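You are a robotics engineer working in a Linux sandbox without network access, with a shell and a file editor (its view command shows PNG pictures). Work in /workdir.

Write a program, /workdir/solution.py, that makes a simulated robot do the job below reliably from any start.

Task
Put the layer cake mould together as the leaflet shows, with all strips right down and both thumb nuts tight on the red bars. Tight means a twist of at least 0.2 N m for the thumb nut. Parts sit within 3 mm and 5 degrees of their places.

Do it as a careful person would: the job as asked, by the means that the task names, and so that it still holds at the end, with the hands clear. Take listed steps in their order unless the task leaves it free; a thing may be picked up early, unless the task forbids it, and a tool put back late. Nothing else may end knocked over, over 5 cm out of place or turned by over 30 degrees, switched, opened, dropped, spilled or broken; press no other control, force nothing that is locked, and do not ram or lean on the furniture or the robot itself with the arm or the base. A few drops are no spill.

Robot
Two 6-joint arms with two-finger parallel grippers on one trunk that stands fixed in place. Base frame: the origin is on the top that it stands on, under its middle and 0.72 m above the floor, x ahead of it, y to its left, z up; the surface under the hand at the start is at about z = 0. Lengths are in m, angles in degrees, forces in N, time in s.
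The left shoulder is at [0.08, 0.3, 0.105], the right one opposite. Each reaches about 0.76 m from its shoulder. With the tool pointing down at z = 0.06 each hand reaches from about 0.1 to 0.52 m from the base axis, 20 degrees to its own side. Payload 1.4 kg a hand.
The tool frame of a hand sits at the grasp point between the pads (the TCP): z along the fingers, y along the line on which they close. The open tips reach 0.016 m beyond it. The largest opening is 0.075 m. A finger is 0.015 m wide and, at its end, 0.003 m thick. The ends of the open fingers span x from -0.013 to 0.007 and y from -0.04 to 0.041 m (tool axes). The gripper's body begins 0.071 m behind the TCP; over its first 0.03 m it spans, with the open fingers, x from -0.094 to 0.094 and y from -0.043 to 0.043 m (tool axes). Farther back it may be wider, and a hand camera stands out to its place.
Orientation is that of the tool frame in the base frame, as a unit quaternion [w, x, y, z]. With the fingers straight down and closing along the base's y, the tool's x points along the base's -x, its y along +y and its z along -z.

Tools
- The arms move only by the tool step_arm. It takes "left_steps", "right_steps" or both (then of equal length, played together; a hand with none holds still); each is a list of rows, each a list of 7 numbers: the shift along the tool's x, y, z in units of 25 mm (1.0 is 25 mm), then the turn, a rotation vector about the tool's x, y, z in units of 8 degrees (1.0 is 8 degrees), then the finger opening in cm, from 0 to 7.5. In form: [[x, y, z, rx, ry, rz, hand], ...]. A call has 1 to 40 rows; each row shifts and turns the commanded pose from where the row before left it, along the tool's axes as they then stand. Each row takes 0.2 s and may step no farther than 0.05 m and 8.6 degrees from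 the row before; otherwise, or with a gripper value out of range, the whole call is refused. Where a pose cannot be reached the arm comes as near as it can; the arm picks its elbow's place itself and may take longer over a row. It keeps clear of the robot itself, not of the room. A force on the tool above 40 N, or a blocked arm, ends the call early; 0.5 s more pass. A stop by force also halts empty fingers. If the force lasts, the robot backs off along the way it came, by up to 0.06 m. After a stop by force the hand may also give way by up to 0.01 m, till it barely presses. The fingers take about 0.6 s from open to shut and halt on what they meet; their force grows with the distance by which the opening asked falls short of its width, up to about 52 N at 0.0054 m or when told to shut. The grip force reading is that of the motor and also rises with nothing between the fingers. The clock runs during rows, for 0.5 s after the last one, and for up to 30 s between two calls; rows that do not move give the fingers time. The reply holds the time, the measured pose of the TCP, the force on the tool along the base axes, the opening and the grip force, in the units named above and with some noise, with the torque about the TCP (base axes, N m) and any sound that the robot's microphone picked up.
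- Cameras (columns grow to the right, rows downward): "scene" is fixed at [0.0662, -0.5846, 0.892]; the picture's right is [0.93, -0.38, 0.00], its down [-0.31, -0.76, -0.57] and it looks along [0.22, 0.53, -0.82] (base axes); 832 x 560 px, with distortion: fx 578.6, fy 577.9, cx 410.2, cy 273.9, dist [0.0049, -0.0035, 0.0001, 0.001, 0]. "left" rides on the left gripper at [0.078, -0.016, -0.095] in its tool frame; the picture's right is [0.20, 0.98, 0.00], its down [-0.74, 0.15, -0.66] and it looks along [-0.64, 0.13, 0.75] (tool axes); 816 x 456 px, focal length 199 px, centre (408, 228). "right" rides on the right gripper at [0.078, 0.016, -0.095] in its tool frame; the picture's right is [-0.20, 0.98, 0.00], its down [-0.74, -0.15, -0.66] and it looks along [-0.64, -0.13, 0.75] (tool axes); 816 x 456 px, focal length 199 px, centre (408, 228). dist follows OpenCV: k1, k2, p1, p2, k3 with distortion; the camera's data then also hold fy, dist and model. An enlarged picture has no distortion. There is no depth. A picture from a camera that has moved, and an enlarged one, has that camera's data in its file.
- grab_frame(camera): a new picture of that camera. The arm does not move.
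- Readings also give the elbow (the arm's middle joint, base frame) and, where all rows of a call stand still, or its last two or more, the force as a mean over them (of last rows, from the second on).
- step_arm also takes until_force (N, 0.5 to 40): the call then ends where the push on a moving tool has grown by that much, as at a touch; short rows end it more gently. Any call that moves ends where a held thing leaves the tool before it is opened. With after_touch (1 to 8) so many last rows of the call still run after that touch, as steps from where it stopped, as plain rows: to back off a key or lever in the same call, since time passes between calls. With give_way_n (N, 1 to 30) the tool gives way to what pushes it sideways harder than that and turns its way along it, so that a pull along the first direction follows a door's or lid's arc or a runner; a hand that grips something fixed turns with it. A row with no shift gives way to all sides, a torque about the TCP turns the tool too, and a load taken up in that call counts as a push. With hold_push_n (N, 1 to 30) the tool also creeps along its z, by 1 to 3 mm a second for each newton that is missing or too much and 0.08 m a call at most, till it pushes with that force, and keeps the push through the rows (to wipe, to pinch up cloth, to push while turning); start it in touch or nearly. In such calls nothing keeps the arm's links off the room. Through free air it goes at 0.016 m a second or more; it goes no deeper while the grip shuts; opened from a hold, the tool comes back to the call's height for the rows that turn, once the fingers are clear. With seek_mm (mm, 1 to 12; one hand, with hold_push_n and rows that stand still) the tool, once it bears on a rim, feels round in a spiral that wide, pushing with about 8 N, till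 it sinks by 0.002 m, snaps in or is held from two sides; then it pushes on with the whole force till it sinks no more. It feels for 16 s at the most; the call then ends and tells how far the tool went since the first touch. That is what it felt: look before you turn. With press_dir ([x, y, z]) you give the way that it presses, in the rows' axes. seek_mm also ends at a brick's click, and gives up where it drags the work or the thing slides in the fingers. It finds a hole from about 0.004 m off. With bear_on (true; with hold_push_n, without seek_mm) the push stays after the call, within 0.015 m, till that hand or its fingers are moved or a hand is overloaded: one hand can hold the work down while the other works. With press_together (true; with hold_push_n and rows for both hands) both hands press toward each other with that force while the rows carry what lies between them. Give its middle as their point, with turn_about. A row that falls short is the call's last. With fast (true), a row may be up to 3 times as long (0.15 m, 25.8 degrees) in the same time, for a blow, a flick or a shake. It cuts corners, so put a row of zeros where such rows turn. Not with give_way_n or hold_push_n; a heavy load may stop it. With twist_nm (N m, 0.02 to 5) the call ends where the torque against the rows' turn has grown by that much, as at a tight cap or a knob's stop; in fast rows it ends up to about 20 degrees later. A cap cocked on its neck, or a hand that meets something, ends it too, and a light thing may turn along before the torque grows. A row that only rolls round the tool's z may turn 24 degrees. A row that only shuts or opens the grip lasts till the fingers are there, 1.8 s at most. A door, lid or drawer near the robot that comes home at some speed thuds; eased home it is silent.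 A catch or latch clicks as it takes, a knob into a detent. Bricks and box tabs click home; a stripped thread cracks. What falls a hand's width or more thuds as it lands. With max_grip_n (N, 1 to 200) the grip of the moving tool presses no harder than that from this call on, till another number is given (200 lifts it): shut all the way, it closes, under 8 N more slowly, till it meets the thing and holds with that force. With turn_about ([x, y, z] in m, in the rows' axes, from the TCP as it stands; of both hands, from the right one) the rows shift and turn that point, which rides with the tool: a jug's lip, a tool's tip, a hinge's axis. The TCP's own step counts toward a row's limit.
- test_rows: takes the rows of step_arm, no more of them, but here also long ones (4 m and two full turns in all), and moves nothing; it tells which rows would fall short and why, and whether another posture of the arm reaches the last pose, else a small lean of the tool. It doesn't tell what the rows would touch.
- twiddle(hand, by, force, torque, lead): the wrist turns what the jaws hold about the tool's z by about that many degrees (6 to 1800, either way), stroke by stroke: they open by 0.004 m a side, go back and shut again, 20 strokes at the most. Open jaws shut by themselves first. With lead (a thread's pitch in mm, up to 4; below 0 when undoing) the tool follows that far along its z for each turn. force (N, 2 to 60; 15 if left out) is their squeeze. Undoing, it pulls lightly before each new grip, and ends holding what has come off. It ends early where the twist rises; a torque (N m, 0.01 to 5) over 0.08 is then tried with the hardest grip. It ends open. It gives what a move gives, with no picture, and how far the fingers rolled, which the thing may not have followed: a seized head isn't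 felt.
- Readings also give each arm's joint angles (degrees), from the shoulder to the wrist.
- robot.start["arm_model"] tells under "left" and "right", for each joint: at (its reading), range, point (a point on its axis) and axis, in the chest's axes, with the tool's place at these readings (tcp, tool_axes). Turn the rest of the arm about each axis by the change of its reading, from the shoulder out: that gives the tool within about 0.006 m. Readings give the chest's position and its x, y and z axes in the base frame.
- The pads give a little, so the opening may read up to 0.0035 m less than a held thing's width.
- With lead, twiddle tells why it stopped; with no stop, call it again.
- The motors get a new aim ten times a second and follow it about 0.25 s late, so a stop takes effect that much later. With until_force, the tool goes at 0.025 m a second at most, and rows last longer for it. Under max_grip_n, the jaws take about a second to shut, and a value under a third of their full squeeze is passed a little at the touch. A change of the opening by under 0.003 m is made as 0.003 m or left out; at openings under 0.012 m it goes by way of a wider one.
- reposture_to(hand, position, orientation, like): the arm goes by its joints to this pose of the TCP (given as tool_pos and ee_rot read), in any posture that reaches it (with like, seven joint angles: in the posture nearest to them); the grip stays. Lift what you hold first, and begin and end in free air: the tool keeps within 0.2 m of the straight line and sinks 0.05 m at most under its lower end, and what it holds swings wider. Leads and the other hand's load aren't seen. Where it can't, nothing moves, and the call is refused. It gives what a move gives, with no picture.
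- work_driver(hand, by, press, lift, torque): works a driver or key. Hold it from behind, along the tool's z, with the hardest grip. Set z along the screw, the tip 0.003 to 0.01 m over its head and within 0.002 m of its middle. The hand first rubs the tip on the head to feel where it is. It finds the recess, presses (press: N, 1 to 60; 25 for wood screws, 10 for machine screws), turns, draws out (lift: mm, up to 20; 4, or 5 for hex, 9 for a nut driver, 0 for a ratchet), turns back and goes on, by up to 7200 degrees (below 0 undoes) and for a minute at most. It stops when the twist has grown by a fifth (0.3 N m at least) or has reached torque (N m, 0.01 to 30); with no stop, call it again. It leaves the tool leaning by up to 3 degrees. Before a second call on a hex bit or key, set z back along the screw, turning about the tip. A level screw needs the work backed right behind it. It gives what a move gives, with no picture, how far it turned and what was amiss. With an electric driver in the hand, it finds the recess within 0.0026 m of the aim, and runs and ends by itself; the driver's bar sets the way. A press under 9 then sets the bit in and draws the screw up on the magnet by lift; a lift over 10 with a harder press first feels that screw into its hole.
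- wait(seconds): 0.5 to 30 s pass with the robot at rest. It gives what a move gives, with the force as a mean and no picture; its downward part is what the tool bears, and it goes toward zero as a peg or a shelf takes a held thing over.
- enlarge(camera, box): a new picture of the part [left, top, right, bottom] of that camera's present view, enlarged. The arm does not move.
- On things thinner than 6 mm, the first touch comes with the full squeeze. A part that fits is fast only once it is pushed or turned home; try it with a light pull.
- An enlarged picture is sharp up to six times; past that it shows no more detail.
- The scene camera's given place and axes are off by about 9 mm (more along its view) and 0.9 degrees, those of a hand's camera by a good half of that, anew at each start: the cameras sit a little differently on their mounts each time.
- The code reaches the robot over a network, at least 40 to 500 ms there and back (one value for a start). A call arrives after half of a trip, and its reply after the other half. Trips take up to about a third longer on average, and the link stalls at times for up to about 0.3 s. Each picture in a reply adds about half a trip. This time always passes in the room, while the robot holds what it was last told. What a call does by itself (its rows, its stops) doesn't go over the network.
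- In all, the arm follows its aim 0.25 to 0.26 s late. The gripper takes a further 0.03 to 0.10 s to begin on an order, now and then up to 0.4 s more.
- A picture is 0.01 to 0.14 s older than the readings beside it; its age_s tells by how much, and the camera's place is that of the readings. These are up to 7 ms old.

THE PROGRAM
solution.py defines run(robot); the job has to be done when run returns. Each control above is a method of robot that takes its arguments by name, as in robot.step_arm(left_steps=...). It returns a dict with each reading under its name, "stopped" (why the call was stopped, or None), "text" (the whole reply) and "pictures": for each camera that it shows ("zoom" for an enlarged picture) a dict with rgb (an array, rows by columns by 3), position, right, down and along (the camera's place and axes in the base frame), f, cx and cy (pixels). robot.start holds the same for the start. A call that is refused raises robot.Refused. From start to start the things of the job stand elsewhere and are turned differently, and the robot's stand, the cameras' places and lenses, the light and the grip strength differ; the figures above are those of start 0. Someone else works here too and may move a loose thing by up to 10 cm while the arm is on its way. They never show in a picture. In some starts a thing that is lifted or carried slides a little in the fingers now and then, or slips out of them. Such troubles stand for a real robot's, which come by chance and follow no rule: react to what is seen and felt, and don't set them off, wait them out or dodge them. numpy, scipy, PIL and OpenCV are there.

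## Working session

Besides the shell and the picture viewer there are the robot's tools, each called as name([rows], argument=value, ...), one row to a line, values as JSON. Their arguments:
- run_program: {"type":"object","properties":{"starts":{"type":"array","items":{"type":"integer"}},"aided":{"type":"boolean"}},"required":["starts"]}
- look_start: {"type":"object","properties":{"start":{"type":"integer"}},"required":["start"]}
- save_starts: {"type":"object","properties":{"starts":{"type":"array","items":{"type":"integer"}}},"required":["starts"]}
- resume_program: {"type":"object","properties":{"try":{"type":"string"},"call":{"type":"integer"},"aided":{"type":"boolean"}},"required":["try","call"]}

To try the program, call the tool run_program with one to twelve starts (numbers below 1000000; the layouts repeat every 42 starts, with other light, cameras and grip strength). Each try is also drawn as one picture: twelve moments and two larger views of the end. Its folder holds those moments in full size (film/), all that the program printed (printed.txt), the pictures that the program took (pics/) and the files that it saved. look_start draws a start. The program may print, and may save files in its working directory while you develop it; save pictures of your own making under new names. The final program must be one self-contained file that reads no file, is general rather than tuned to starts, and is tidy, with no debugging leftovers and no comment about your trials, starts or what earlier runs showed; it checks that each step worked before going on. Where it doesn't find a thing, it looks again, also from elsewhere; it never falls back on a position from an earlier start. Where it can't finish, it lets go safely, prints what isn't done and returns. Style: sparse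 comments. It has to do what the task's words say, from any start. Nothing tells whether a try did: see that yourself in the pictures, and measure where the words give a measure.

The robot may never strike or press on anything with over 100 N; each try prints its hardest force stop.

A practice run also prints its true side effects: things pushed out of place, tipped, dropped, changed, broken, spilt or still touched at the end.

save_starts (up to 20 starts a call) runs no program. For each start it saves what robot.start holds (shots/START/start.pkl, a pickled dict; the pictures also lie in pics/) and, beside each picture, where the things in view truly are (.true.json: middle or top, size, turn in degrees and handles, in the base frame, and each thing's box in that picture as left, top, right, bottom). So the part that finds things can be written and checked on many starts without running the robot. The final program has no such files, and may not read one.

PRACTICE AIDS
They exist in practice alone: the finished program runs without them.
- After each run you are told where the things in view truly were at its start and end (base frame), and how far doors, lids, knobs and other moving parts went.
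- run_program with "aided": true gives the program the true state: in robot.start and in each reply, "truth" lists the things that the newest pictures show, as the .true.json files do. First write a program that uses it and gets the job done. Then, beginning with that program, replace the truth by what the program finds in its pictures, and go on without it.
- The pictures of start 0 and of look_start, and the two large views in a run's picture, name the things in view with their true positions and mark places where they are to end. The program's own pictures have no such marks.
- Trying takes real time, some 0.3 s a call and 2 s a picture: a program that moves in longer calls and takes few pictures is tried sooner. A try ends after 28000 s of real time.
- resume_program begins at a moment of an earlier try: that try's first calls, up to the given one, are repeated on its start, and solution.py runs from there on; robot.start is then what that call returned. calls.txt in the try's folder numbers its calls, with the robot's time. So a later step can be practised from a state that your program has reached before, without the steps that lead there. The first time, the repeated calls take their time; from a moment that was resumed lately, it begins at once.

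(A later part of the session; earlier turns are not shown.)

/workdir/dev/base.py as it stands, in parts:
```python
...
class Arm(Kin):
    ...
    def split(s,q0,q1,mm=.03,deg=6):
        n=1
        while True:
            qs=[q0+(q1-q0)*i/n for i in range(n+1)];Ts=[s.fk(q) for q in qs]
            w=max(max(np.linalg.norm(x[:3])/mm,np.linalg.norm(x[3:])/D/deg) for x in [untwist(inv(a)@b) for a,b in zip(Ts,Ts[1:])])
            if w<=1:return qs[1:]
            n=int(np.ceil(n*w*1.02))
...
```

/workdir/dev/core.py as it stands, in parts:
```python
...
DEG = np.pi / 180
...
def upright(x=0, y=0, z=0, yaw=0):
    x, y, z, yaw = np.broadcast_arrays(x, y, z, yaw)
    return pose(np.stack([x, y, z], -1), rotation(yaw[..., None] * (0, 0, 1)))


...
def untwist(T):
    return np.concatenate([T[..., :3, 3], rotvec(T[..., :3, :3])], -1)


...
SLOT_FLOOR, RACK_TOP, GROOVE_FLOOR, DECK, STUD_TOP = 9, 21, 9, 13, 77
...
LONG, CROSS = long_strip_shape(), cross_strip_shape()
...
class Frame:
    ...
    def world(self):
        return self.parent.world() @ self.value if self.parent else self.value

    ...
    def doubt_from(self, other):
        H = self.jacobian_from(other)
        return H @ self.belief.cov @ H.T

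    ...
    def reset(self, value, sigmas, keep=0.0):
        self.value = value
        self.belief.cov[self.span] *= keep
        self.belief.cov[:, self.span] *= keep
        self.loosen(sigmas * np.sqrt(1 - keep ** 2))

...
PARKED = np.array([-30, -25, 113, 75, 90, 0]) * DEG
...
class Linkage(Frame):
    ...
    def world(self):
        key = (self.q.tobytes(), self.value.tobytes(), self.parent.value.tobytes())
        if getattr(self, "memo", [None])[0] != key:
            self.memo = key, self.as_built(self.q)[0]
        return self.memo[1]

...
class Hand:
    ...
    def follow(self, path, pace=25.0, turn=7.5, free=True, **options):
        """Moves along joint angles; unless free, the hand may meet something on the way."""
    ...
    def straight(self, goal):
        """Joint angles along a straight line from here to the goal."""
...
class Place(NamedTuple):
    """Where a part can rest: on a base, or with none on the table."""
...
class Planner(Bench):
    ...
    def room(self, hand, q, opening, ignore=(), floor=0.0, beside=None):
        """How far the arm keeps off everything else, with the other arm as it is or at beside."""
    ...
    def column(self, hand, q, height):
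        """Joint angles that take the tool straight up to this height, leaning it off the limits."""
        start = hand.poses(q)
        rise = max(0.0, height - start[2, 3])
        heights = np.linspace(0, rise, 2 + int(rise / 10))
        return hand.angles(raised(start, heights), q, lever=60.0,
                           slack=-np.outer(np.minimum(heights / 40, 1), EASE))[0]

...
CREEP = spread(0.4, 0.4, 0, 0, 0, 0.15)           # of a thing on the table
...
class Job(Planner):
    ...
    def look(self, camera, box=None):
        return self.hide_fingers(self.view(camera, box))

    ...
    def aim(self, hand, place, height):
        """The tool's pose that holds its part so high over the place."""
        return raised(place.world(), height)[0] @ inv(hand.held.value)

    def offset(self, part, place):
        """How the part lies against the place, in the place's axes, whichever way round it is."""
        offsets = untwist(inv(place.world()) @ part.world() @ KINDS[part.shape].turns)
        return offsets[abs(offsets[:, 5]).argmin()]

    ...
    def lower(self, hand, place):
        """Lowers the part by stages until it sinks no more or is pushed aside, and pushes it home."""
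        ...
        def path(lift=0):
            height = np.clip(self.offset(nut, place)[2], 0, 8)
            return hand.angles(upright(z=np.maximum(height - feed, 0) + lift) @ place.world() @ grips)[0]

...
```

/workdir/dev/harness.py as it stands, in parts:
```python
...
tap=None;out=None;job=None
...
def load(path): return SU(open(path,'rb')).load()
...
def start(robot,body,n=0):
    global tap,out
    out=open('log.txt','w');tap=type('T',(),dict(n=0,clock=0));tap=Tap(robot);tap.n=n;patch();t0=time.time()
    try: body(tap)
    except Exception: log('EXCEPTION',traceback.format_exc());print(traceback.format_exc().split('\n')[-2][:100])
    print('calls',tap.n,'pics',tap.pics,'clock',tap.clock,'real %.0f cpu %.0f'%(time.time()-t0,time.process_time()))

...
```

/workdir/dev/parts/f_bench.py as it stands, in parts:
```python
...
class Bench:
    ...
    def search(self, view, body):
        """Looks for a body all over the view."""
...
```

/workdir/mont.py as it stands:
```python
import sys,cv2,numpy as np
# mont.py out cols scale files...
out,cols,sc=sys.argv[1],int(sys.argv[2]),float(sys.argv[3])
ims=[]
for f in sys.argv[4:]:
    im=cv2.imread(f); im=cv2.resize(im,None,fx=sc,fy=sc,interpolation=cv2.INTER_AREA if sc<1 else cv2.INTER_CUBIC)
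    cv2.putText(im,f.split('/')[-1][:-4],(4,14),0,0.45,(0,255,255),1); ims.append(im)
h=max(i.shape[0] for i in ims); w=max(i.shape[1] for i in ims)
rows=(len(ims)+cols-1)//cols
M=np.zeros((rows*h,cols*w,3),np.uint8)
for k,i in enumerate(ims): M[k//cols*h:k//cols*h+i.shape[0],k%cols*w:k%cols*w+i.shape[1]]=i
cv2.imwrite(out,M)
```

```bash
cd /workdir/tmp; cat > r1.py <<'E'
import sys; sys.path.insert(0,'/workdir/dev')
import harness as H
from core import *
j=H.load('/workdir/runs/038_start37/state0119.pkl')
h=j.hands[0]
print(h.arm.q/DEG, j.hands[1].arm.q/DEG, h.tool.world()[:3,3], j.hands[1].tool.world()[:3,3])
print('room here',j.room(h,h.arm.q,h.opening,floor=77))
floor = STUD_TOP + 18 + 2 * np.sqrt(h.tool.doubt_from(None)[2, 2])
for height in (110,200,245):
    up,end=j.column(h,h.arm.q,height),j.column(h,PARKED,height)[-1]
    for retreat in (0,24):
        middle = (up[-1] + end) / 2 + np.array([0, -1, 1, 0, 0, 0]) * retreat * DEG
        across = np.vstack([np.linspace(up[-1], middle, 12), np.linspace(middle, end, 12)])
        print(height,retreat,up[-1]/DEG,j.room(h,across,h.opening,floor=floor-10).round())
E
python r1.py; cd /workdir; lg(){ awk -F'[][ ]+' -v a=$2 -v b=$3 '$2>=a && $2<=b' runs/038_start$1/log.txt | grep -vE "  swing|  confirm|SNAPSHOT|settle|F \[.*gap 15" | cut -c1-170; }; lg 38 243 277; echo == 39; lg 39 45 100;
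```

```text
[ 78.33 -14.75 143.52 -45.49 165.6   39.8 ] [ 23.11  -2.12 102.36  50.68  49.39 104.  ] [257.83   1.93 240.94] [331.51 -46.52 227.74]
room here 21.241436386539164
110 0 [ 78.33 -14.75 143.52 -45.49 165.6   39.8 ] [21. 22.  0.  0.  0.  1. -5.  2. 19. 32. 34. 37. 37. 41. 46. 52. 59. 57. 54. 53. 54. 56. 60. 65.]
110 24 [ 78.33 -14.75 143.52 -45.49 165.6   39.8 ] [ 21.  22.   3.   0.   6.   8.   9.   1.  -5. -11. -17. -21. -21. -11.  -0.  12.  24.  28.  31.  35.  40.  47.  55.  65.]
200 0 [ 78.33 -14.75 143.52 -45.49 165.6   39.8 ] [ 21.  22.   0.   0.   0.   2. -11.  -6.  15.  38.  48.  52.  52.  57.  63.  70.  78.  81.  80.  80.  81.  84.  88.  94.]
200 24 [ 78.33 -14.75 143.52 -45.49 165.6   39.8 ] [21. 22.  2.  0.  2.  8. 18. 12.  6.  2. -2. -6. -6.  5. 17. 30. 44. 52. 56. 61. 68. 75. 84. 94.]
245 0 [ 78.32 -15.24 142.84 -44.31 165.58  39.81] [ 21.  22.   2.   0.   0.   0.  -8.   0.  19.  42.  65.  80.  80.  85.  92.  99. 106. 114. 115. 114. 113. 112. 111. 110.]
245 24 [ 78.32 -15.24 142.84 -44.31 165.58  39.81] [ 21.  21.   0.   0.   0.   9.  14.  32.  27.  23.  20.  16.  16.  28.  41.  54.  67.  81.  95. 101. 103. 106. 108. 110.]
[ 243  424.8]   grip left 0 gap 0.0 45.9
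[ 243  424.8] PRINT Once more: injected slip
[ 245  427.6]   grip left 15.0 gap 15.0 0.0
[ 251  437.4]   follow right miss [ 0.16 -0.18  0.02  0.1   0.23  0.19] [-0.39  0.4   0.68 -0.06  0.16 -0.06] F [-2.5 -2.  -5.1] gap 75.0
[ 252  437.4] located FLAT_CROSS None [ 195.16 -207.9    22.48] tilt 92 truth ([0.191, -0.211, 0.024], 90)
[ 253  437.4] located FLAT_CROSS None [ 195.36 -207.71   22.87] tilt 91 truth ([0.191, -0.211, 0.024], 90)
[ 255  446.2]   follow right miss [-0.03 -0.04 -0.21  0.12 -0.28 -0.1 ] [-0.75 -0.04  1.34  0.04 -0.3   0.08] F [-0.3 -0.5  1.4] gap 75.0
[ 256  446.2] plan FLAT_CROSS 0.46 right lean 15 [-2.88  0.   20.69] to
[ 258  450.7]   follow right miss [-0.06  0.28 -0.14  0.13  0.01  0.04] [-0.05  0.14 -0.06  0.18 -0.21 -0.04] F [1.8 1.8 1.9] gap 75.0
[ 260  454.4]   follow right miss [-0.36 -0.4  -0.11 -0.19  0.1  -0.44] [-0.01  2.17  1.04 -0.42  0.46 -0.02] F [0.3 0.1 2.3] gap 56.0
[ 262  456.7]   follow right miss [ 0.04  0.5   0.67 -1.53  0.16  0.08] [ 2.15  1.17 -4.41 -0.36  0.17 -0.1 ] F [-1.4  4.2  7.7] gap 56.0
[ 264  464.1]   grip right 0 gap 43.4 59.5
[ 265  465.5]   grip right 56 gap 56.3 0.2
[ 265  465.5] PRINT Once more: the fingers missed the cross strip
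[ 267  468.1] plan FLAT_CROSS 0.59 right lean 10 [ 1.77 -0.   20.89] to
[ 268  470.4]   follow right miss [ 0.51  0.36 -0.23  0.55  0.16  0.7 ] [ 0.1  -1.51  0.69  0.26 -0.51 -0.05] F [ 1.9  0.1 -1.5] gap 56.4
[ 270  473.5]   follow right miss [ 0.13 -0.2  -0.11  0.01 -0.05 -0.03] [-0.65 -0.16  0.9   0.26 -0.07  0.21] F [-0.8  1.7 -1.6] gap 56.4
[ 272  477.4]   follow right miss [-0.29 -0.76  0.05  0.06  0.01 -0.37] [ 0.49 -0.39  1.49  0.7   0.02  0.2 ] F [ 0.1 -0.2  1.7] gap 56.4
[ 274  479.8]   follow right miss [ 0.18  0.95  0.64 -1.12  0.16  0.34] [ 0.84  0.01 -4.79 -0.5   0.15 -0.25] F [2.1 0.3 7.2] gap 56.4
[ 276  487.2]   grip right 0 gap 43.4 59.1
[ 277  489.1]   grip right 56 gap 56.4 0.1
[ 277  489.1] PRINT Once more: the fingers missed the cross strip
== 39
[  45   59.9]   follow left miss [-0.16 -0.17 -0.19  0.07 -0.16  0.  ] [-0.09 -0.63  1.39  0.29  0.16  0.13] F [-2.6  1.3  0.5] gap 19.8
[  47   62.0]   follow left miss [ 0.08 -0.23  0.2  -0.37  0.05 -0.13] [ 0.22 -0.83  0.07  0.39 -0.04 -0.24] F [0.6 0.4 1.9] gap 19.8
[  48   63.3]   grip left 0 gap 4.2 57.3
[  49   65.1]   follow left miss [-0.   -0.12  0.03 -0.02 -0.01 -0.01] [ 0.06 -0.03  0.36  0.12  0.01 -0.02] F [-1.2 -0.4 -3.9] gap 4.0
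[  50   66.9] TEXT step_arm stopped in row 5 (left hand): the held thing left the tool; the commanded pose is now the measured one []
[  50   66.9] PRINT Once more: stopped in row 5 (left hand): the held thing left the tool; the commanded pose is now the measured one
[  52   69.2]   grip left 15.0 gap 15.0 0.0
[  59   75.8] located FLAT_LONG None [293.34 344.06  27.38] tilt 77 truth ([0.3, 0.339, 0.027], 78)
[  60   75.8] located FLAT_LONG None [293.19 344.43  24.65] tilt 83 truth ([0.3, 0.339, 0.027], 78)
[  63   83.3] plan FLAT_LONG 0.91 left lean 15 [30.88 -0.   20.69] to
[  67   89.5] PRINT Once more: the left arm was held up
[  69   91.5] plan FLAT_LONG 0.90 left lean 15 [-30.88   0.    20.69] to
[  70   93.1]   follow left miss [-0.2   0.23 -0.29  0.16 -0.14 -0.16] [-0.3  -0.62  0.15 -0.19  0.13  0.01] F [-1.   1.5 -2.5] gap 60.5
[  72   95.8]   follow left miss [-0.05 -0.15  0.07 -0.12 -0.01  0.02] [ 0.18  0.09  0.28 -0.19  0.09  0.03] F [3.3 3.  1.1] gap 60.5
[  74   98.7] PRINT Once more: the left arm was held up
[  76  100.7] plan FLAT_LONG 1.21 left lean 15 [-25.12   0.    20.69] to
[  77  102.3]   follow left miss [ 0.05  0.35 -0.6   0.49  0.05  0.15] [ 0.04  0.73  1.25  0.24 -0.06  0.14] F [1.8 0.8 0.4] gap 60.5
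[  79  105.0]   follow left miss [ 0.05 -0.02  0.21 -0.2  -0.02 -0.14] [ 0.43 -0.15 -0.75  0.03  0.01 -0.18] F [-3.3  1.  -1.6] gap 60.5
[  81  107.9]   follow left miss [ 0.   -0.32 -0.07 -0.7  -0.05 -0.29] [ 0.14 -3.32  1.31  1.03  0.16 -0.04] F [0.7 0.6 2.6] gap 60.5
[  85  114.7]   follow left miss [ 0.11  0.5   0.55 -1.07 -0.13 -0.13] [ 1.89 -1.38 -4.1   0.04  0.11 -0.22] F [ 1.9 -0.9  6.4] gap 60.3
[  87  121.5]   grip left 0 gap 9.5 57.5
[  88  122.9]   grip left 60 gap 59.8 0.1
[  88  122.9] PRINT Once more: the fingers missed the long strip
[  90  124.9] plan FLAT_LONG 1.21 left lean 15 [25.12  0.   20.69] to
[  91  126.8]   follow left miss [ 0.02  0.25  0.18  0.58 -0.15  0.17] [ 0.68  2.81 -1.6  -0.96  0.05 -0.13] F [ 1.3  0.4 -1.5] gap 60.1
[  93  129.6]   follow left miss [ 0.04 -0.04  0.17  0.2  -0.06 -0.2 ] [-0.73 -1.47 -0.48  0.28 -0.16 -0.18] F [ 2.1  0.  -0.5] gap 60.1
[  94  129.6] TRUTH moved long strip holder [262. 345.  11.] -89.0 0 was [257. 345.  11.]
[  94  129.6]   CONFIRM-NOT left long strip blur 1.3 sup 0.09 chi 6 moved [-0.  0.  0. -0.  0. -0.] l0.09/194
[  94  129.6]   CONFIRM-NOT left long strip blur 13.5 sup 0.34 chi 26 moved [-0.  0.  0. -0.  0. -0.] l0.34/259
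[  94  129.6] PRINT Once more: the long strip is not where it was
[  98  134.4]   follow left miss [-0.2   0.09 -0.19  0.22 -0.1   0.  ] [-0.1  -0.28  0.62 -0.06 -0.12  0.19] F [-2.4 -0.6 -2.2] gap 60.1
```

```bash
cd /workdir; lg(){ awk -F'[][ ]+' -v a=$2 -v b=$3 '$2>=a && $2<=b' runs/038_start$1/log.txt | grep -vE "  swing|  confirm|SNAPSHOT|settle|follow" | cut -c1-170; }; echo == 41; lg 41 86 167; echo == 40; lg 40 85 120; lg 40 243 310; echo; lg 39 100 150
```

```text
== 41
[  86  113.1]   grip left 0 gap 0.0 39.8
[  86  113.1] PRINT Once more: injected slip
[  88  115.2]   grip left 15.0 gap 14.9 0.0
[  95  122.3] located FLAT_LONG None [278.26 114.21   2.61] tilt 89 truth ([0.257, -0.02, 0.031], 0)
[  96  122.3] located FLAT_LONG None [278.91 113.91   2.9 ] tilt 90 truth ([0.257, -0.02, 0.031], 0)
[  99  130.4] plan FLAT_LONG inf left lean 35 [-20.13   0.    18.36] to
[  99  130.4] plan FLAT_LONG inf left lean 35 [-20.13   0.    18.36] to
[  99  130.4] plan LONG 0.48 left lean 0 [15.5 -0.  44. ] to base plate [ 0.  22.5  9. ]
[  99  130.4] plan LONG 0.48 left lean 0 [15.5 -0.  44. ] to base plate [ 0.  22.5  9. ]
[ 106  141.9]   grip left 0 gap 4.1 53.2
[ 115  151.0]   track long strip moved [ 0.   -0.17 -0.14 -0.28  0.08  0.2 ] 0.73/138 0.64/272
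[ 120  159.7]   track long strip moved [ 0.11  0.03 -0.13 -0.11  0.12  0.09] 0.76/138 0.71/289
[ 121  162.8] lowered long strip off [-0.69  0.06 -0.99  0.2   0.07 -0.01] F [ 0.8 -1.   2.7] gap 4.1
[ 122  164.1] lowered long strip off [-0.04  0.37 -1.28  0.12  0.14  0.2 ] F [ 1.7 -2.8  8.5] gap 4.1
[ 124  164.1]   track long strip moved [-0.13  0.06  0.33 -0.    0.19  0.12] 0.75/98 0.74/221
[ 124  164.1] seen long strip off [-0.48  0.64 -0.58  0.08  0.3   0.23] F [ 1.7 -2.8  8.5] gap 4.1 truth [0.263, 0.069, 0.031] -4.0 0 [0.009, 0.053]
[ 126  166.9]   grip left 20 gap 20.2 0.1
[ 129  168.7]   track long strip moved [ 0.    0.27 -0.13  0.22  0.06  0.04] 0.72/213 0.69/234
[ 129  168.7] released long strip off [-0.47  0.5  -0.23  0.    0.13  0.03] F [-0.8 -0.3 -2.5] gap 20.2 truth [0.263, 0.069, 0.031] -4.0 0 [0.009, 0.053]
[ 129  168.7] plan FLAT_LONG inf left lean 35 [-20.13   0.    18.36] to
[ 129  168.7] plan LONG 0.48 left lean 0 [-15.5   0.   44. ] to base plate [ 0.  67.5  9. ]
[ 129  168.7] plan LONG 0.48 left lean 0 [-15.5   0.   44. ] to base plate [ 0.  67.5  9. ]
[ 139  182.8]   grip left 0 gap 4.1 53.7
[ 148  191.9]   track long strip moved [ 0.05 -0.07 -0.19 -0.1   0.1   0.02] 0.72/134 0.69/301
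[ 153  200.8]   track long strip moved [-0.26 -0.13 -0.86 -0.04 -0.15  0.03] 0.78/135 0.66/246
[ 156  203.9]   track long strip moved [ 0.03  0.07 -0.33  0.27 -0.06  0.02] 0.79/135 0.63/299
[ 157  206.9] lowered long strip off [ 0.18 -0.24 -0.62  0.16  0.18  0.01] F [ 2.  -0.9  2.4] gap 4.1
[ 158  208.3] lowered long strip off [ 0.46  0.11 -1.75  0.27  0.15  0.01] F [ 1.9 -1.1  8.4] gap 4.1
[ 160  208.3]   track long strip moved [ 0.3  -0.04  0.21 -0.03 -0.38  0.03] 0.81/94 0.60/225
[ 160  208.3] seen long strip off [ 0.56 -0.5  -1.14  0.28 -0.26  0.14] F [ 1.9 -1.1  8.4] gap 4.1 truth [0.266, 0.114, 0.031] 176.0 0 [0.009, 0.053]
[ 162  211.3]   grip left 20 gap 20.2 0.1
[ 165  213.0]   track long strip moved [-0.03 -0.08 -0.24  0.02 -0.04  0.  ] 0.79/213 0.57/228
[ 165  213.0] released long strip off [ 0.52 -0.25 -0.5   0.11 -0.09 -0.02] F [ 0.3  0.2 -2.4] gap 20.2 truth [0.266, 0.114, 0.031] 176.0 0 [0.009, 0.053]
[ 165  213.0] plan FLAT_LONG inf left lean 35 [-20.13   0.    18.36] to
[ 165  213.0] PRINT Once more: no hand can bring a long strip to its place
[ 167  216.0] plan FLAT_LONG inf left lean 35 [-20.13   0.    18.36] to
[ 167  216.0] PRINT Once more: no hand can bring a long strip to its place
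== 40
[  85  121.1]   grip left 0 gap 0.0 45.1
[  85  121.1] PRINT Once more: injected slip
[  87  123.5]   grip left 15.0 gap 15.0 0.2
[  91  127.3]   CONFIRM-NOT scene long strip holder blur 0.6 sup 0.27 chi 1 moved [ 0.  0. -0.  0. -0.  0.] l0.24/141 l0.30/157 l0.19/154
[  94  132.1] located LONG long strip holder [291.25 137.98  42.56] tilt 1 truth ([0.291, 0.137, 0.043], 0)
[  95  132.1] located NOT long strip
[  98  142.2] located LONG long strip holder [290.82 138.1   42.87] tilt 1 truth ([0.291, 0.137, 0.043], 0)
[  99  142.2] located NOT long strip
[ 104  153.0] located LONG long strip holder [291.67 138.4   42.67] tilt 0 truth ([0.291, 0.137, 0.043], 0)
[ 105  153.0] located NOT long strip
[ 108  160.6] located LONG long strip holder [291.3  138.55  42.77] tilt 0 truth ([0.291, 0.137, 0.043], 0)
[ 109  160.6] located NOT long strip
[ 114  170.0] located LONG long strip holder [293.54 137.77  40.68] tilt 0 truth ([0.291, 0.137, 0.043], 0)
[ 115  170.0] located NOT long strip
[ 118  176.6] located LONG long strip holder [292.46 138.28  41.64] tilt 1 truth ([0.291, 0.137, 0.043], 0)
[ 119  176.6] located NOT long strip
[ 243  367.1]   grip right 0 gap 0.0 45.2
[ 243  367.1] PRINT Once more: injected slip
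[ 246  370.6]   grip right 15.0 gap 15.0 0.0
[ 252  377.1] located FLAT_CROSS None [ 190.03 -470.74    2.66] tilt 89 truth ([0.182, -0.471, 0.003], 90)
[ 253  377.1] located FLAT_CROSS None [ 189.9  -470.87    2.51] tilt 89 truth ([0.182, -0.471, 0.003], 90)
[ 256  385.5] plan FLAT_CROSS 1.26 right lean 25 [-5.04  0.   19.99] to
[ 263  395.9] PRINT Once more: the fingers don't get to the cross strip
[ 265  398.0] plan FLAT_CROSS 2.19 right lean 15 [-47.88   0.    20.69] to
[ 274  410.6]   grip right 0 gap 38.6 59.0
[ 276  412.7]   track cross strip moved [ 0.76 -0.61 -0.56 -0.39  0.51 -0.79] 0.80/189
[ 276  412.7] plan meeting [24.25 20.54 81.19 55.92 52.91 45.45] [  4.92 -21.04   2.5 ]
[ 282  424.2]   track cross strip moved [-0.68  2.53  1.58  1.58 -0.12 -0.03] 0.78/232
[ 284  427.5]   track cross strip moved [0.02 0.64 0.22 0.03 0.17 0.14] 0.77/235
[ 286  431.6]   grip left 0 gap 4.1 58.8
[ 287  433.7]   grip right 66 gap 65.6 0.1
[ 288  436.0] plan CROSS 0.53 left lean 20 [ 6.9   0.   40.62] to base plate [56.  0. 13.]
[ 297  443.9]   track cross strip moved [ 1.58 -0.45  1.26 -0.26 -0.28  0.23] 0.69/142 0.75/294
[ 302  453.3]   track cross strip moved [-0.04 -0.1  -0.04 -0.11 -0.11  0.03] 0.71/142 0.73/284
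[ 303  456.4] lowered cross strip off [ 1.48 -1.1  25.66 -0.28 -0.49  0.05] F [ 3.  -6.1  1. ] gap 4.0
[ 304  458.9] lowered cross strip off [-4.83  0.15 15.6  -0.22  1.18  0.02] F [ 2.5 -5.2  2.9] gap 4.0
[ 305  458.9]   CONFIRM-NOT left base plate blur 1.7 sup 0.29 chi 31 moved [-0.  0.  0.  0.  0. -0.] b0.25/248 l0.21/226 l0.44/194 l0.43/164 l0.10/176
[ 305  458.9]   CONFIRM-NOT left base plate blur 34.6 sup 0.10 chi 3 moved [-0.  0.  0.  0.  0. -0.] b0.13/281 l0.11/211 l0.08/166 l0.12/129 l0.07/211
[ 305  458.9] PRINT Once more: the base plate is not where it was

[ 102  138.2]   CONFIRM-NOT left thumb nut blur 0.4 sup 0.26 chi 1 moved [ 0.  0.  0. -0.  0. -0.] t0.26/117
[ 102  138.2] located FLAT_LONG None [295.3  344.85  25.61] tilt 89 truth ([0.308, 0.34, 0.024], 90)
[ 103  138.2] located FLAT_LONG None [295.11 344.81  25.58] tilt 88 truth ([0.308, 0.34, 0.024], 90)
[ 106  146.6] plan FLAT_LONG inf left lean 35 [-20.13   0.    18.36] to
[ 106  146.6] plan FLAT_LONG inf left lean 35 [-20.13   0.    18.36] to
[ 106  146.6] plan LONG 0.88 left lean 0 [16.5  0.  44. ] to base plate [  0.  -22.5   9. ]
[ 106  146.6] plan LONG 0.88 left lean 0 [16.5  0.  44. ] to base plate [  0.  -22.5   9. ]
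[ 113  160.6]   grip left 0 gap 4.2 56.9
[ 117  166.3]   grip left 13.0 gap 13.0 0.1
[ 118  167.5]   grip left 0 gap 0.0 43.9
[ 118  167.5] PRINT Once more: injected slip
[ 120  169.7]   grip left 15.0 gap 15.0 0.1
[ 127  176.4] located LONG long strip holder [273.   358.49  29.58] tilt 10 truth ([0.274, 0.346, 0.043], 0)
[ 128  176.4] located LONG base plate [361.95 -18.07  28.62] tilt 18 truth ([0.308, 0.34, 0.024], 90)
[ 131  184.0] plan LONG 0.83 right lean 5 [-17.63   0.    43.91] to base plate [  0.  -22.5   9. ]
[ 141  198.6]   grip right 0 gap 0.0 43.9
[ 142  199.8]   grip right 20 gap 20.0 0.1
[ 142  199.8] PRINT Once more: the fingers missed the long strip
[ 144  201.8] plan LONG 1.81 right lean 10 [25.25 -0.   43.72] to base plate [  0.  -22.5   9. ]
[ 150  208.5] PRINT Once more: the long strip is not where it was
```

```bash
cd /workdir/runs/038_start40; awk -F'[][ ]+' '$2>=288 && $2<=305' log.txt | cut -c1-190; grep -E "released|seen" log.txt | cut -c1-200; python /workdir/mont.py /tmp/m.jpg 2 0.7 o0302_track0.jpg o0302_track1.jpg o0305_baseplate.jpg o0284_track0.jpg
```

```text
[ 288  436.0]   follow right miss [ 0.23  0.28 -0.39  0.45  0.    0.08] [-1.12 -0.65 -0.96 -0.2  -0.35 -0.12] F [-0.9  0.4 -2.7] gap 65.6
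[ 288  436.0] plan CROSS 0.53 left lean 20 [ 6.9   0.   40.62] to base plate [56.  0. 13.]
[ 289  437.4]   swing right [-30. -25. 113.  75.  90.   0.] miss [-0.08  0.33 -0.08  0.18 -0.12 -0.2 ] sag [0. 0. 0. 0. 0. 0.]
[ 290  438.5]   follow right miss [ 0.1  -0.69 -0.01 -0.13 -0.    0.1 ] [ 0.41 -0.47  2.03  0.03  0.82  0.02] F [-1.1  1.9  0.5] gap 65.6
[ 291  440.2]   swing left [ 61.74  36.16  50.    73.17 101.81  34.99] miss [-0.11  0.03 -0.13 -0.15 -0.07  0.09] sag [0. 0. 0. 0. 0. 0.]
[ 292  441.2]   follow left miss [ 0.12 -0.16  0.21  0.09  0.02 -0.11] [-1.27 -0.09  0.68  0.05 -0.1  -0.25] F [-0.7  1.4 -0.1] gap 4.0
[ 293  442.8]   swing right [-15. -25.  97.  78.  90. -45.] miss [-0.36  0.43 -0.32  0.15 -0.13 -0.4 ] sag [0. 0. 0. 0. 0. 0.]
[ 294  443.9]   follow right miss [-0.26 -0.5   0.49 -0.11  0.07 -0.1 ] [-2.18 -0.43  0.38 -0.23 -0.05 -0.12] F [-2.  -0.4 -3.7] gap 65.6
[ 295  443.9]   confirm right base plate blur 1.3 sup 0.72 chi 2 moved [-0.   -0.    0.    0.    0.   -0.01] b0.68/701 l0.86/249 l0.61/250 l0.74/247 l0.64/204
[ 296  443.9]   confirm left base plate blur 1.8 sup 0.70 chi 2 moved [ 0.09  0.04  0.    0.   -0.    0.08] b0.74/394 l0.64/223 l0.68/219 l0.75/224 l0.63/106
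[ 297  443.9]   confirm right base plate blur 1.0 sup 0.74 chi 3 moved [-0.01  0.05  0.    0.    0.   -0.08] b0.71/702 l0.84/249 l0.69/250 l0.75/247 l0.66/205
[ 297  443.9]   track cross strip moved [ 1.58 -0.45  1.26 -0.26 -0.28  0.23] 0.69/142 0.75/294
[ 298  448.3]   follow left miss [-0.13  0.17  0.63 -0.71 -0.02 -0.07] [-0.23 -0.44 -4.16  0.08 -0.07  0.04] F [ 1.6 -2.   1. ] gap 4.0
[ 300  453.3]   settle left [ 0.14 -0.24 -0.39 -0.08 -0.05  0.02]
[ 301  453.3]   confirm left base plate blur 1.7 sup 0.69 chi 7 moved [ 0.48  0.04  0.   -0.    0.   -0.02] b0.65/331 l0.62/229 l0.67/223 l0.68/191 l0.70/166
[ 302  453.3]   confirm right base plate blur 1.3 sup 0.74 chi 7 moved [-0.54  0.31 -0.    0.   -0.    0.01] b0.71/617 l0.80/237 l0.74/214 l0.74/208 l0.70/172
[ 302  453.3]   track cross strip moved [-0.04 -0.1  -0.04 -0.11 -0.11  0.03] 0.71/142 0.73/284
[ 303  456.4]   follow left miss [-0.   -0.29 -0.39  0.09  0.13 -0.1 ] [ 2.59  0.49  3.53 -0.25  0.53  0.02] F [ 3.  -6.1  1. ] gap 4.0
[ 303  456.4] lowered cross strip off [ 1.48 -1.1  25.66 -0.28 -0.49  0.05] F [ 3.  -6.1  1. ] gap 4.0
[ 304  458.9]   follow left miss [-0.06 -0.02  0.77  0.05 -0.9   0.17] [-5.09 -0.47 -2.25 -0.21 -1.16  0.05] F [ 2.5 -5.2  2.9] gap 4.0
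[ 304  458.9] lowered cross strip off [-4.83  0.15 15.6  -0.22  1.18  0.02] F [ 2.5 -5.2  2.9] gap 4.0
[ 305  458.9]   CONFIRM-NOT left base plate blur 1.7 sup 0.29 chi 31 moved [-0.  0.  0.  0.  0. -0.] b0.25/248 l0.21/226 l0.44/194 l0.43/164 l0.10/176
[ 305  458.9]   CONFIRM-NOT left base plate blur 34.6 sup 0.10 chi 3 moved [-0.  0.  0.  0.  0. -0.] b0.13/281 l0.11/211 l0.08/166 l0.12/129 l0.07/211
[ 305  458.9] PRINT Once more: the base plate is not where it was
[ 305  458.9] SNAPSHOT recover
[  65   93.0] seen long strip off [-0.91  0.07 -0.77  0.03  0.24  0.21] F [0.4 0.4 9.4] gap 4.0 truth [0.336, -0.188, 0.031] -112.0 0 [0.009, 0.053]
[  70   98.2] released long strip off [-0.99  0.06 -0.26  0.23  0.09  0.12] F [-0.3  0.  -2.6] gap 20.0 truth [0.336, -0.188, 0.031] -112.0 0 [0.009, 0.053]
[ 154  228.2] seen long strip off [-0.91  0.03  0.61  0.37 -0.23  0.14] F [ 1.5 -4.   5.8] gap 4.0 truth [0.211, -0.137, 0.032] -112.0 1 [0.009, 0.054]
[ 159  233.5] released long strip off [-0.78 -0.09 -0.   -0.4   0.04  0.11] F [ 0.2  1.  -1.1] gap 20.0 truth [0.211, -0.138, 0.031] -112.0 0 [0.009, 0.053]
[ 187  278.9] seen long strip off [ 0.15 -0.11 -0.87  0.    0.19 -0.03] F [1.2 0.8 9.8] gap 4.0 truth [0.294, -0.172, 0.031] -112.0 0 [0.009, 0.053]
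[ 192  286.8] released long strip off [ 0.06 -0.   -0.37  0.22  0.07 -0.07] F [-0.6 -0.8 -3.4] gap 20.0 truth [0.294, -0.172, 0.031] -112.0 0 [0.009, 0.053]
[ 223  336.6] seen long strip off [ 0.47  0.07  0.67  0.11 -0.04  0.02] F [ 1.6  1.2 10.6] gap 4.0 truth [0.252, -0.155, 0.031] -112.0 0 [0.009, 0.053]
[ 228  342.2] released long strip off [ 0.6   0.21  0.15  0.03 -0.1  -0.09] F [-0.8  0.3 -2.3] gap 20.0 truth [0.252, -0.155, 0.031] -112.0 0 [0.009, 0.053]
```

View /tmp/m.jpg

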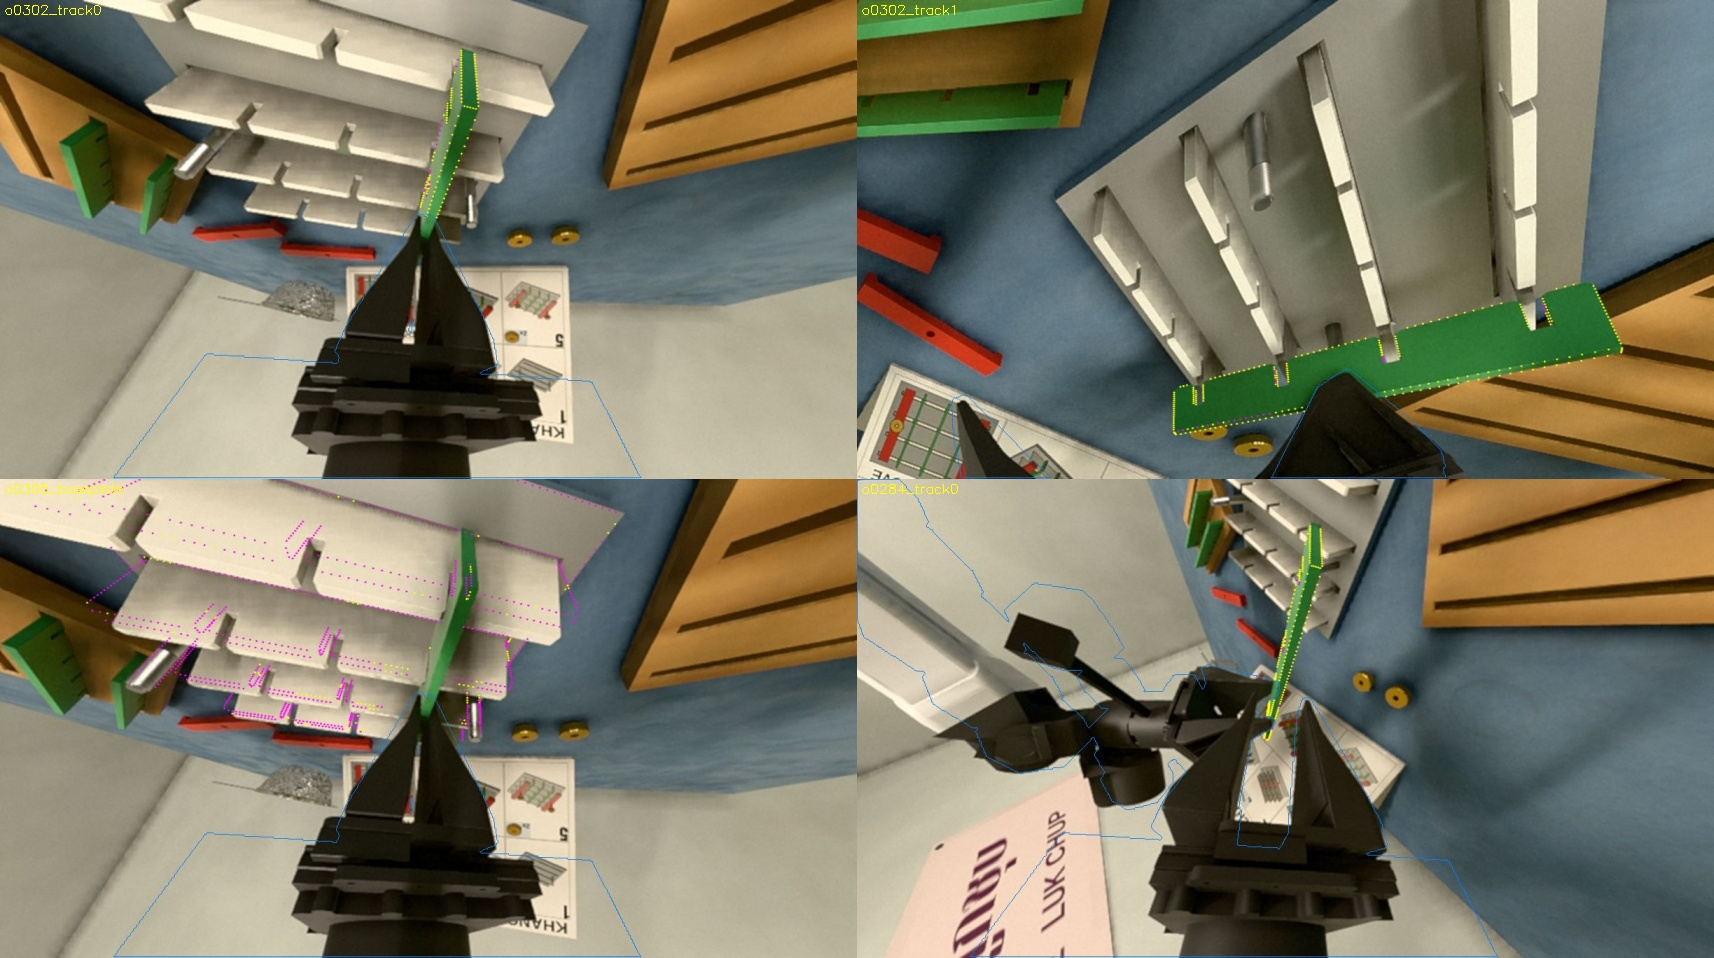

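```bash
cd /workdir; cat > tmp/s1.py <<'E'
import re,glob,sys,numpy as np
np.set_printoptions(precision=2,suppress=True,linewidth=200)
rows=[]
for f in sorted(sum((glob.glob(f'/workdir/runs/{r}_start*/log.txt') for r in sys.argv[1:]),[])):
    q={};prev=''
    for l in open(f):
        m=re.search(r'swing (\w+) \[(.*?)\]',l)
        if m: q[m[1]]=np.array(m[2].split(),float)
        m=re.search(r'follow (\w+) miss \[(.*?)\] \[(.*?)\]',l)
        if m: side=m[1];jm=np.array(m[2].split(),float)
        m=re.search(r'lowered cross strip off \[(.*?)\] F \[(.*?)\]',l)
        if m: rows.append((f.split('/')[3],l[:13],side,q[side],np.array(m[1].split(),float),jm,m[2]))
o=np.array([r[4] for r in rows]);print(len(o))
for a,b in((22,50),(8,22),(-9,8)):
    k=(o[:,2]>a)&(o[:,2]<=b);print(a,b,k.sum(),o[k,:2].std(0),np.percentile(abs(o[k,0]),[50,90,99,100]))
for r in sorted(rows,key=lambda r:-abs(r[4][0]))[:14]: print(*r[:3],r[3].round(),r[4][:3],r[5],r[6])
e=np.array([r[3][2] for r in rows])
for a,b in((30,55),(55,65),(65,80),(80,100),(100,140)):
    k=(e>a)&(e<=b)&(o[:,2]>8);print('elbow',a,b,k.sum(),o[k,:2].std(0))
E
ls runs | grep -oE "^0[0-9]+" | sort | uniq -c | tail -12 | tr '\n' ' '; python tmp/s1.py 033 034 035 036 037 038
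```

```text
      1 027       1 028       1 029       2 030       1 031      12 032       6 033       2 034      12 035      12 036      12 037       6 038 305
22 50 74 [0.9  0.87] [0.64 1.46 2.32 2.63]
8 22 79 [0.81 0.74] [0.45 1.02 2.39 4.83]
-9 8 152 [0.64 0.76] [0.5  1.   1.55 1.63]
038_start40 [ 304  458.9] left [ 62.  36.  50.  73. 102.  35.] [-4.83  0.15 15.6 ] [-0.06 -0.02  0.77  0.05 -0.9   0.17]  2.5 -5.2  2.9
036_start33 [ 275  442.4] right [ 44.  10.  89.  76.  85. -66.] [ 2.63 -0.29 27.45] [ 0.29  0.16 -0.43  0.25 -0.03 -0.13] -0.1  1.5  2.1
036_start33 [ 311  498.4] right [ 40.  20.  76.  78.  85. -70.] [ 2.2   0.16 26.6 ] [ 0.04 -0.04 -0.27  0.19 -0.14  0.23] -1.3 -0.1  1.5
036_start31 [ 233  367.1] right [ 50.  36.  53.  78.  80. -35.] [ 1.8  -0.08 31.17] [-0.14  0.02  0.31 -0.12 -0.13  0.06] 3.3 4.8 1.4
035_start26 [ 192  278.2] left [ 1. 14. 81. 78. 90. -4.] [ 1.7   0.26 13.33] [-0.05 -0.14 -0.25  0.01 -0.06 -0.03] -1.1 -0.7  0. 
036_start33 [ 319  511.4] right [ 40.  20.  76.  78.  85. -70.] [ 1.65  0.72 28.96] [ 0.03 -0.16  0.45 -0.34 -0.1  -0.14] 2.2 2.1 0.7
036_start31 [ 236  373.8] right [ 50.  36.  53.  78.  80. -35.] [ 1.63  0.52 -0.  ] [-0.26  0.17  0.17 -0.03 -0.19  0.05] 1.  1.4 1.4
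036_start28 [ 271  427.8] right [42. 22. 74. 78. 91. 21.] [-1.61 -0.11 27.82] [-0.08  0.35 -0.28 -0.16  0.11 -0.1 ] 5.7 4.6 2.5
036_start31 [ 199  313.3] left [ 36.  27.  62.  78.  73. -60.] [ 1.61  0.68 -1.58] [ 0.1   0.3   0.84 -1.37 -0.1   0.03]  0.8 -0.2  4.3
036_start29 [ 280  482.8] right [32. 21. 75. 78. 92. 46.] [-1.56  1.28 29.62] [ 0.13  0.2  -0.06  0.05  0.1  -0.07] 3.8 3.3 1. 
036_start30 [ 259  350.6] right [ 63.  24.  66.  78.  89. -16.] [-1.53 -0.68 26.93] [ 0.1  -0.04 -0.42  0.22  0.02 -0.03] -0.6  2.3  0.9
035_start17 [ 267  389.1] right [45. 25. 68. 78. 93. 35.] [ 1.5   1.39 -0.66] [ 0.06  0.47  1.19 -1.14  0.08 -0.05] 3.5 3.6 5.9
038_start40 [ 303  456.4] left [ 62.  36.  50.  73. 102.  35.] [ 1.48 -1.1  25.66] [-0.   -0.29 -0.39  0.09  0.13 -0.1 ]  3.  -6.1  1. 
035_start25 [ 260  407.2] left [ 34.  23.  68.  74.  80. -39.] [ 1.41 -0.49 28.21] [ 0.14  0.1  -0.54  0.39  0.02 -0.03]  0.  -0.4  2. 
elbow 30 55 22 [1.37 0.88]
elbow 55 65 22 [0.65 0.6 ]
elbow 65 80 59 [0.8  0.92]
elbow 80 100 32 [0.78 0.71]
elbow 100 140 18 [0.48 0.48]
```

```bash
cd /workdir; cat > solution.py <<'E'
import cv2,numpy as np
def run(robot):
    for c,box in (('right',None),('left',None)):
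        r=robot.grab_frame(camera=c)
        cv2.imwrite(c+'_now.png',r['pictures'][c]['rgb'][:,:,::-1])
    r=robot.enlarge(camera='right',box=[270,100,600,285]);cv2.imwrite('zoom_now.png',r['pictures']['zoom']['rgb'][:,:,::-1])
    for t in r['truth']:
        if 'strip' in t['name'] or 'plate' in t['name']: print(t['name'],t['centre'],t['yaw'],t['tilt'])
E
ls runs/038_start40/ | grep -v "^o0" | head -30 | tr '\n' ' '; sed -n 298,305p runs/038_start40/calls.txt
```

```text
calls.txt film film.png log.txt pics printed.txt solution.py state0039.pkl state0070.pkl state0085.pkl state0088.pkl state0159.pkl state0192.pkl state0228.pkl state0243.pkl state0246.pkl state0263.pkl state0265.pkl state0275.pkl state0305.pkl state0307.pkl state0371.pkl state0373.pkl state0434.pkl state0436.pkl state0497.pkl state0499.pkl 298 448.3 s step_arm
299 450.8 s step_arm
300 453.3 s step_arm
301 453.4 s grab_frame
302 454.0 s enlarge
303 456.4 s step_arm
304 458.9 s step_arm
305 459.1 s grab_frame
```

resume_program(try="038_start40", call=303, aided=true)

```text
start 40: the program ran to its end; ended at 457 s after 3 calls; force stops 0; side effects: chan cross is still touched; picture: runs/039_start40/film.png
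truly, at the start (base frame, m): mould base plate middle [0.273, -0.163, 0.039], turned -112.0 degrees; long mould strip middle [0.182, 0.107, 0.031], turned -74.0 degrees; long mould strip middle [0.22, 0.118, 0.031], turned -74.0 degrees; long mould strip middle [0.259, 0.129, 0.031], turned -74.0 degrees; long mould strip middle [0.297, 0.14, 0.031], turned -74.0 degrees; cross mould strip middle [0.227, -0.448, 0.029], turned -64.0 degrees; cross mould strip middle [0.262, -0.43, 0.029], turned -64.0 degrees; cross mould strip middle [0.298, -0.413, 0.029], turned -64.0 degrees; clamp bar middle [0.396, -0.435, 0.008], turned 92.0 degrees; clamp bar middle [0.468, -0.324, 0.008], turned 79.0 degrees; thumb nut middle [0.441, -0.019, 0.008], turned 84.0 degrees; thumb nut middle [0.438, 0.034, 0.008], turned 0.0 degrees; cross strip holder middle [0.262, -0.43, 0.011], turned -64.0 degrees; long strip holder middle [0.239, 0.123, 0.011], turned -74.0 degrees; leaflet middle [0.651, -0.131, 0.133], turned -90.0 degrees; sieve middle [0.67, -0.59, 0.046], turned -100.0 degrees
truly, at the end (base frame, m): mould base plate middle [0.273, -0.163, 0.039], turned -112.0 degrees; long mould strip middle [0.252, -0.154, 0.031], turned -112.0 degrees; long mould strip middle [0.294, -0.171, 0.031], turned -112.0 degrees; long mould strip middle [0.336, -0.188, 0.031], turned -112.0 degrees; long mould strip middle [0.211, -0.138, 0.031], turned -112.0 degrees; cross mould strip middle [0.292, -0.111, 0.059], turned -22.0 degrees; cross mould strip middle [0.262, -0.43, 0.029], turned -64.0 degrees; cross mould strip middle [0.298, -0.413, 0.029], turned -64.0 degrees; clamp bar middle [0.396, -0.435, 0.008], turned 92.0 degrees; clamp bar middle [0.468, -0.324, 0.008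], turned 79.0 degrees; thumb nut middle [0.441, -0.019, 0.008], turned 84.0 degrees; thumb nut middle [0.438, 0.034, 0.008], turned 0.0 degrees; long strip holder middle [0.239, 0.123, 0.011], turned -74.0 degrees; cross strip holder middle [0.262, -0.43, 0.011], turned -64.0 degrees; leaflet middle [0.651, -0.131, 0.133], turned -90.0 degrees
mould base plate [0.273, -0.163, 0.039] -112.0 0
long mould strip [0.252, -0.154, 0.031] -112.0 0
long mould strip [0.294, -0.171, 0.031] -112.0 0
long mould strip [0.336, -0.188, 0.031] -112.0 0
long mould strip [0.211, -0.138, 0.031] -112.0 0
cross mould strip [0.292, -0.111, 0.059] -22.0 0
cross mould strip [0.262, -0.43, 0.029] -64.0 0
cross mould strip [0.298, -0.413, 0.029] -64.0 0
long strip holder [0.239, 0.123, 0.011] -74.0 0
cross strip holder [0.262, -0.43, 0.011] -64.0 0
```

```bash
cd /workdir; python mont.py /tmp/m.jpg 2 1 runs/039_start40/zoom_now.png runs/039_start40/left_now.png
```

```text
(no output)
```

View /tmp/m.jpg

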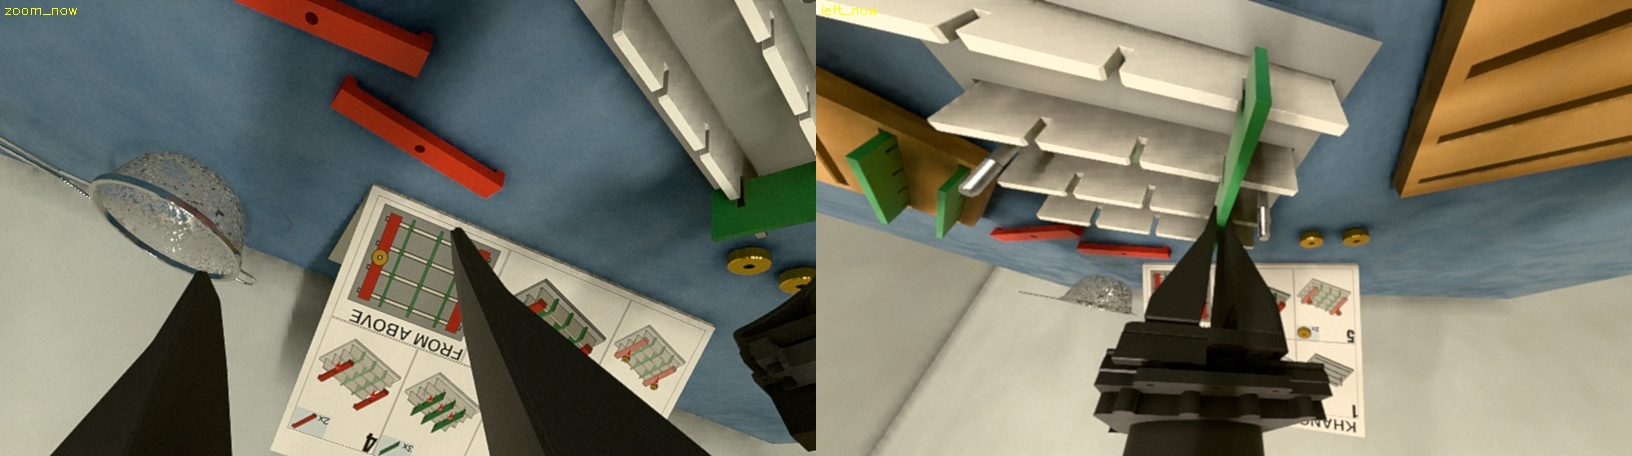

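resume_program(try="038_start40", call=304, aided=true)

```text
start 40: the program ran to its end; ended at 460 s after 3 calls; force stops 0; side effects: chan cross is still touched; picture: runs/040_start40/film.png
truly, at the start (base frame, m): mould base plate middle [0.273, -0.163, 0.039], turned -112.0 degrees; long mould strip middle [0.182, 0.107, 0.031], turned -74.0 degrees; long mould strip middle [0.22, 0.118, 0.031], turned -74.0 degrees; long mould strip middle [0.259, 0.129, 0.031], turned -74.0 degrees; long mould strip middle [0.297, 0.14, 0.031], turned -74.0 degrees; cross mould strip middle [0.227, -0.448, 0.029], turned -64.0 degrees; cross mould strip middle [0.262, -0.43, 0.029], turned -64.0 degrees; cross mould strip middle [0.298, -0.413, 0.029], turned -64.0 degrees; clamp bar middle [0.396, -0.435, 0.008], turned 92.0 degrees; clamp bar middle [0.468, -0.324, 0.008], turned 79.0 degrees; thumb nut middle [0.441, -0.019, 0.008], turned 84.0 degrees; thumb nut middle [0.438, 0.034, 0.008], turned 0.0 degrees; cross strip holder middle [0.262, -0.43, 0.011], turned -64.0 degrees; long strip holder middle [0.239, 0.123, 0.011], turned -74.0 degrees; leaflet middle [0.651, -0.131, 0.133], turned -90.0 degrees; sieve middle [0.67, -0.59, 0.046], turned -100.0 degrees
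truly, at the end (base frame, m): mould base plate middle [0.273, -0.163, 0.039], turned -112.0 degrees; long mould strip middle [0.257, -0.156, 0.031], turned -112.0 degrees; long mould strip middle [0.299, -0.173, 0.031], turned -112.0 degrees; long mould strip middle [0.342, -0.19, 0.031], turned -112.0 degrees; long mould strip middle [0.215, -0.14, 0.031], turned -112.0 degrees; cross mould strip middle [0.298, -0.114, 0.05], turned -22.0 degrees; cross mould strip middle [0.262, -0.43, 0.029], turned -64.0 degrees; cross mould strip middle [0.298, -0.413, 0.029], turned -64.0 degrees; clamp bar middle [0.396, -0.435, 0.008], turned 92.0 degrees; clamp bar middle [0.468, -0.324, 0.008], turned 79.0 degrees; thumb nut middle [0.441, -0.019, 0.008], turned 84.0 degrees; thumb nut middle [0.438, 0.034, 0.008], turned 0.0 degrees; long strip holder middle [0.239, 0.123, 0.011], turned -74.0 degrees; cross strip holder middle [0.262, -0.43, 0.011], turned -64.0 degrees; leaflet middle [0.651, -0.131, 0.133], turned -90.0 degrees
mould base plate [0.273, -0.163, 0.039] -112.0 0
long mould strip [0.257, -0.156, 0.031] -112.0 15
long mould strip [0.299, -0.173, 0.031] -112.0 14
long mould strip [0.342, -0.19, 0.031] -112.0 20
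long mould strip [0.215, -0.14, 0.031] -112.0 14
cross mould strip [0.298, -0.114, 0.05] -22.0 1
cross mould strip [0.262, -0.43, 0.029] -64.0 0
cross mould strip [0.298, -0.413, 0.029] -64.0 0
long strip holder [0.239, 0.123, 0.011] -74.0 0
cross strip holder [0.262, -0.43, 0.011] -64.0 0
```

```bash
cd /workdir; cat > solution.py <<'E'
import sys; sys.path.insert(0,'/workdir/dev')
import harness as H
import core
from core import *
def body(robot):
    j=H.load('/workdir/runs/038_start40/state0305.pkl')
    j.plate.reset(j.plate.last,CREEP)
    h=j.hands[0];place=j.places[CROSS][2]
    place=Place(j.plate,place.value)
    for t in upright(yaw=(0,np.pi)):
        p=Place(j.plate,place.value@t)
        if abs(untwist(inv(p.world())@h.held.world())[5])<1: break
    def show():
        j.look(j.hands[1].camera)
        print(j.offset(h.held,p)/H.U,[(t['tilt'],t['centre'][2]) for t in H.tap.truth if 'long mould' in t['name']])
    show()
    h.follow(h.straight(j.aim(h,p,j.offset(h.held,p)[2])),2.5,free=False);show()
    j.lower(h,p);show()
def run(robot): H.start(robot,body,304)
E
```

```text
(no output)
```

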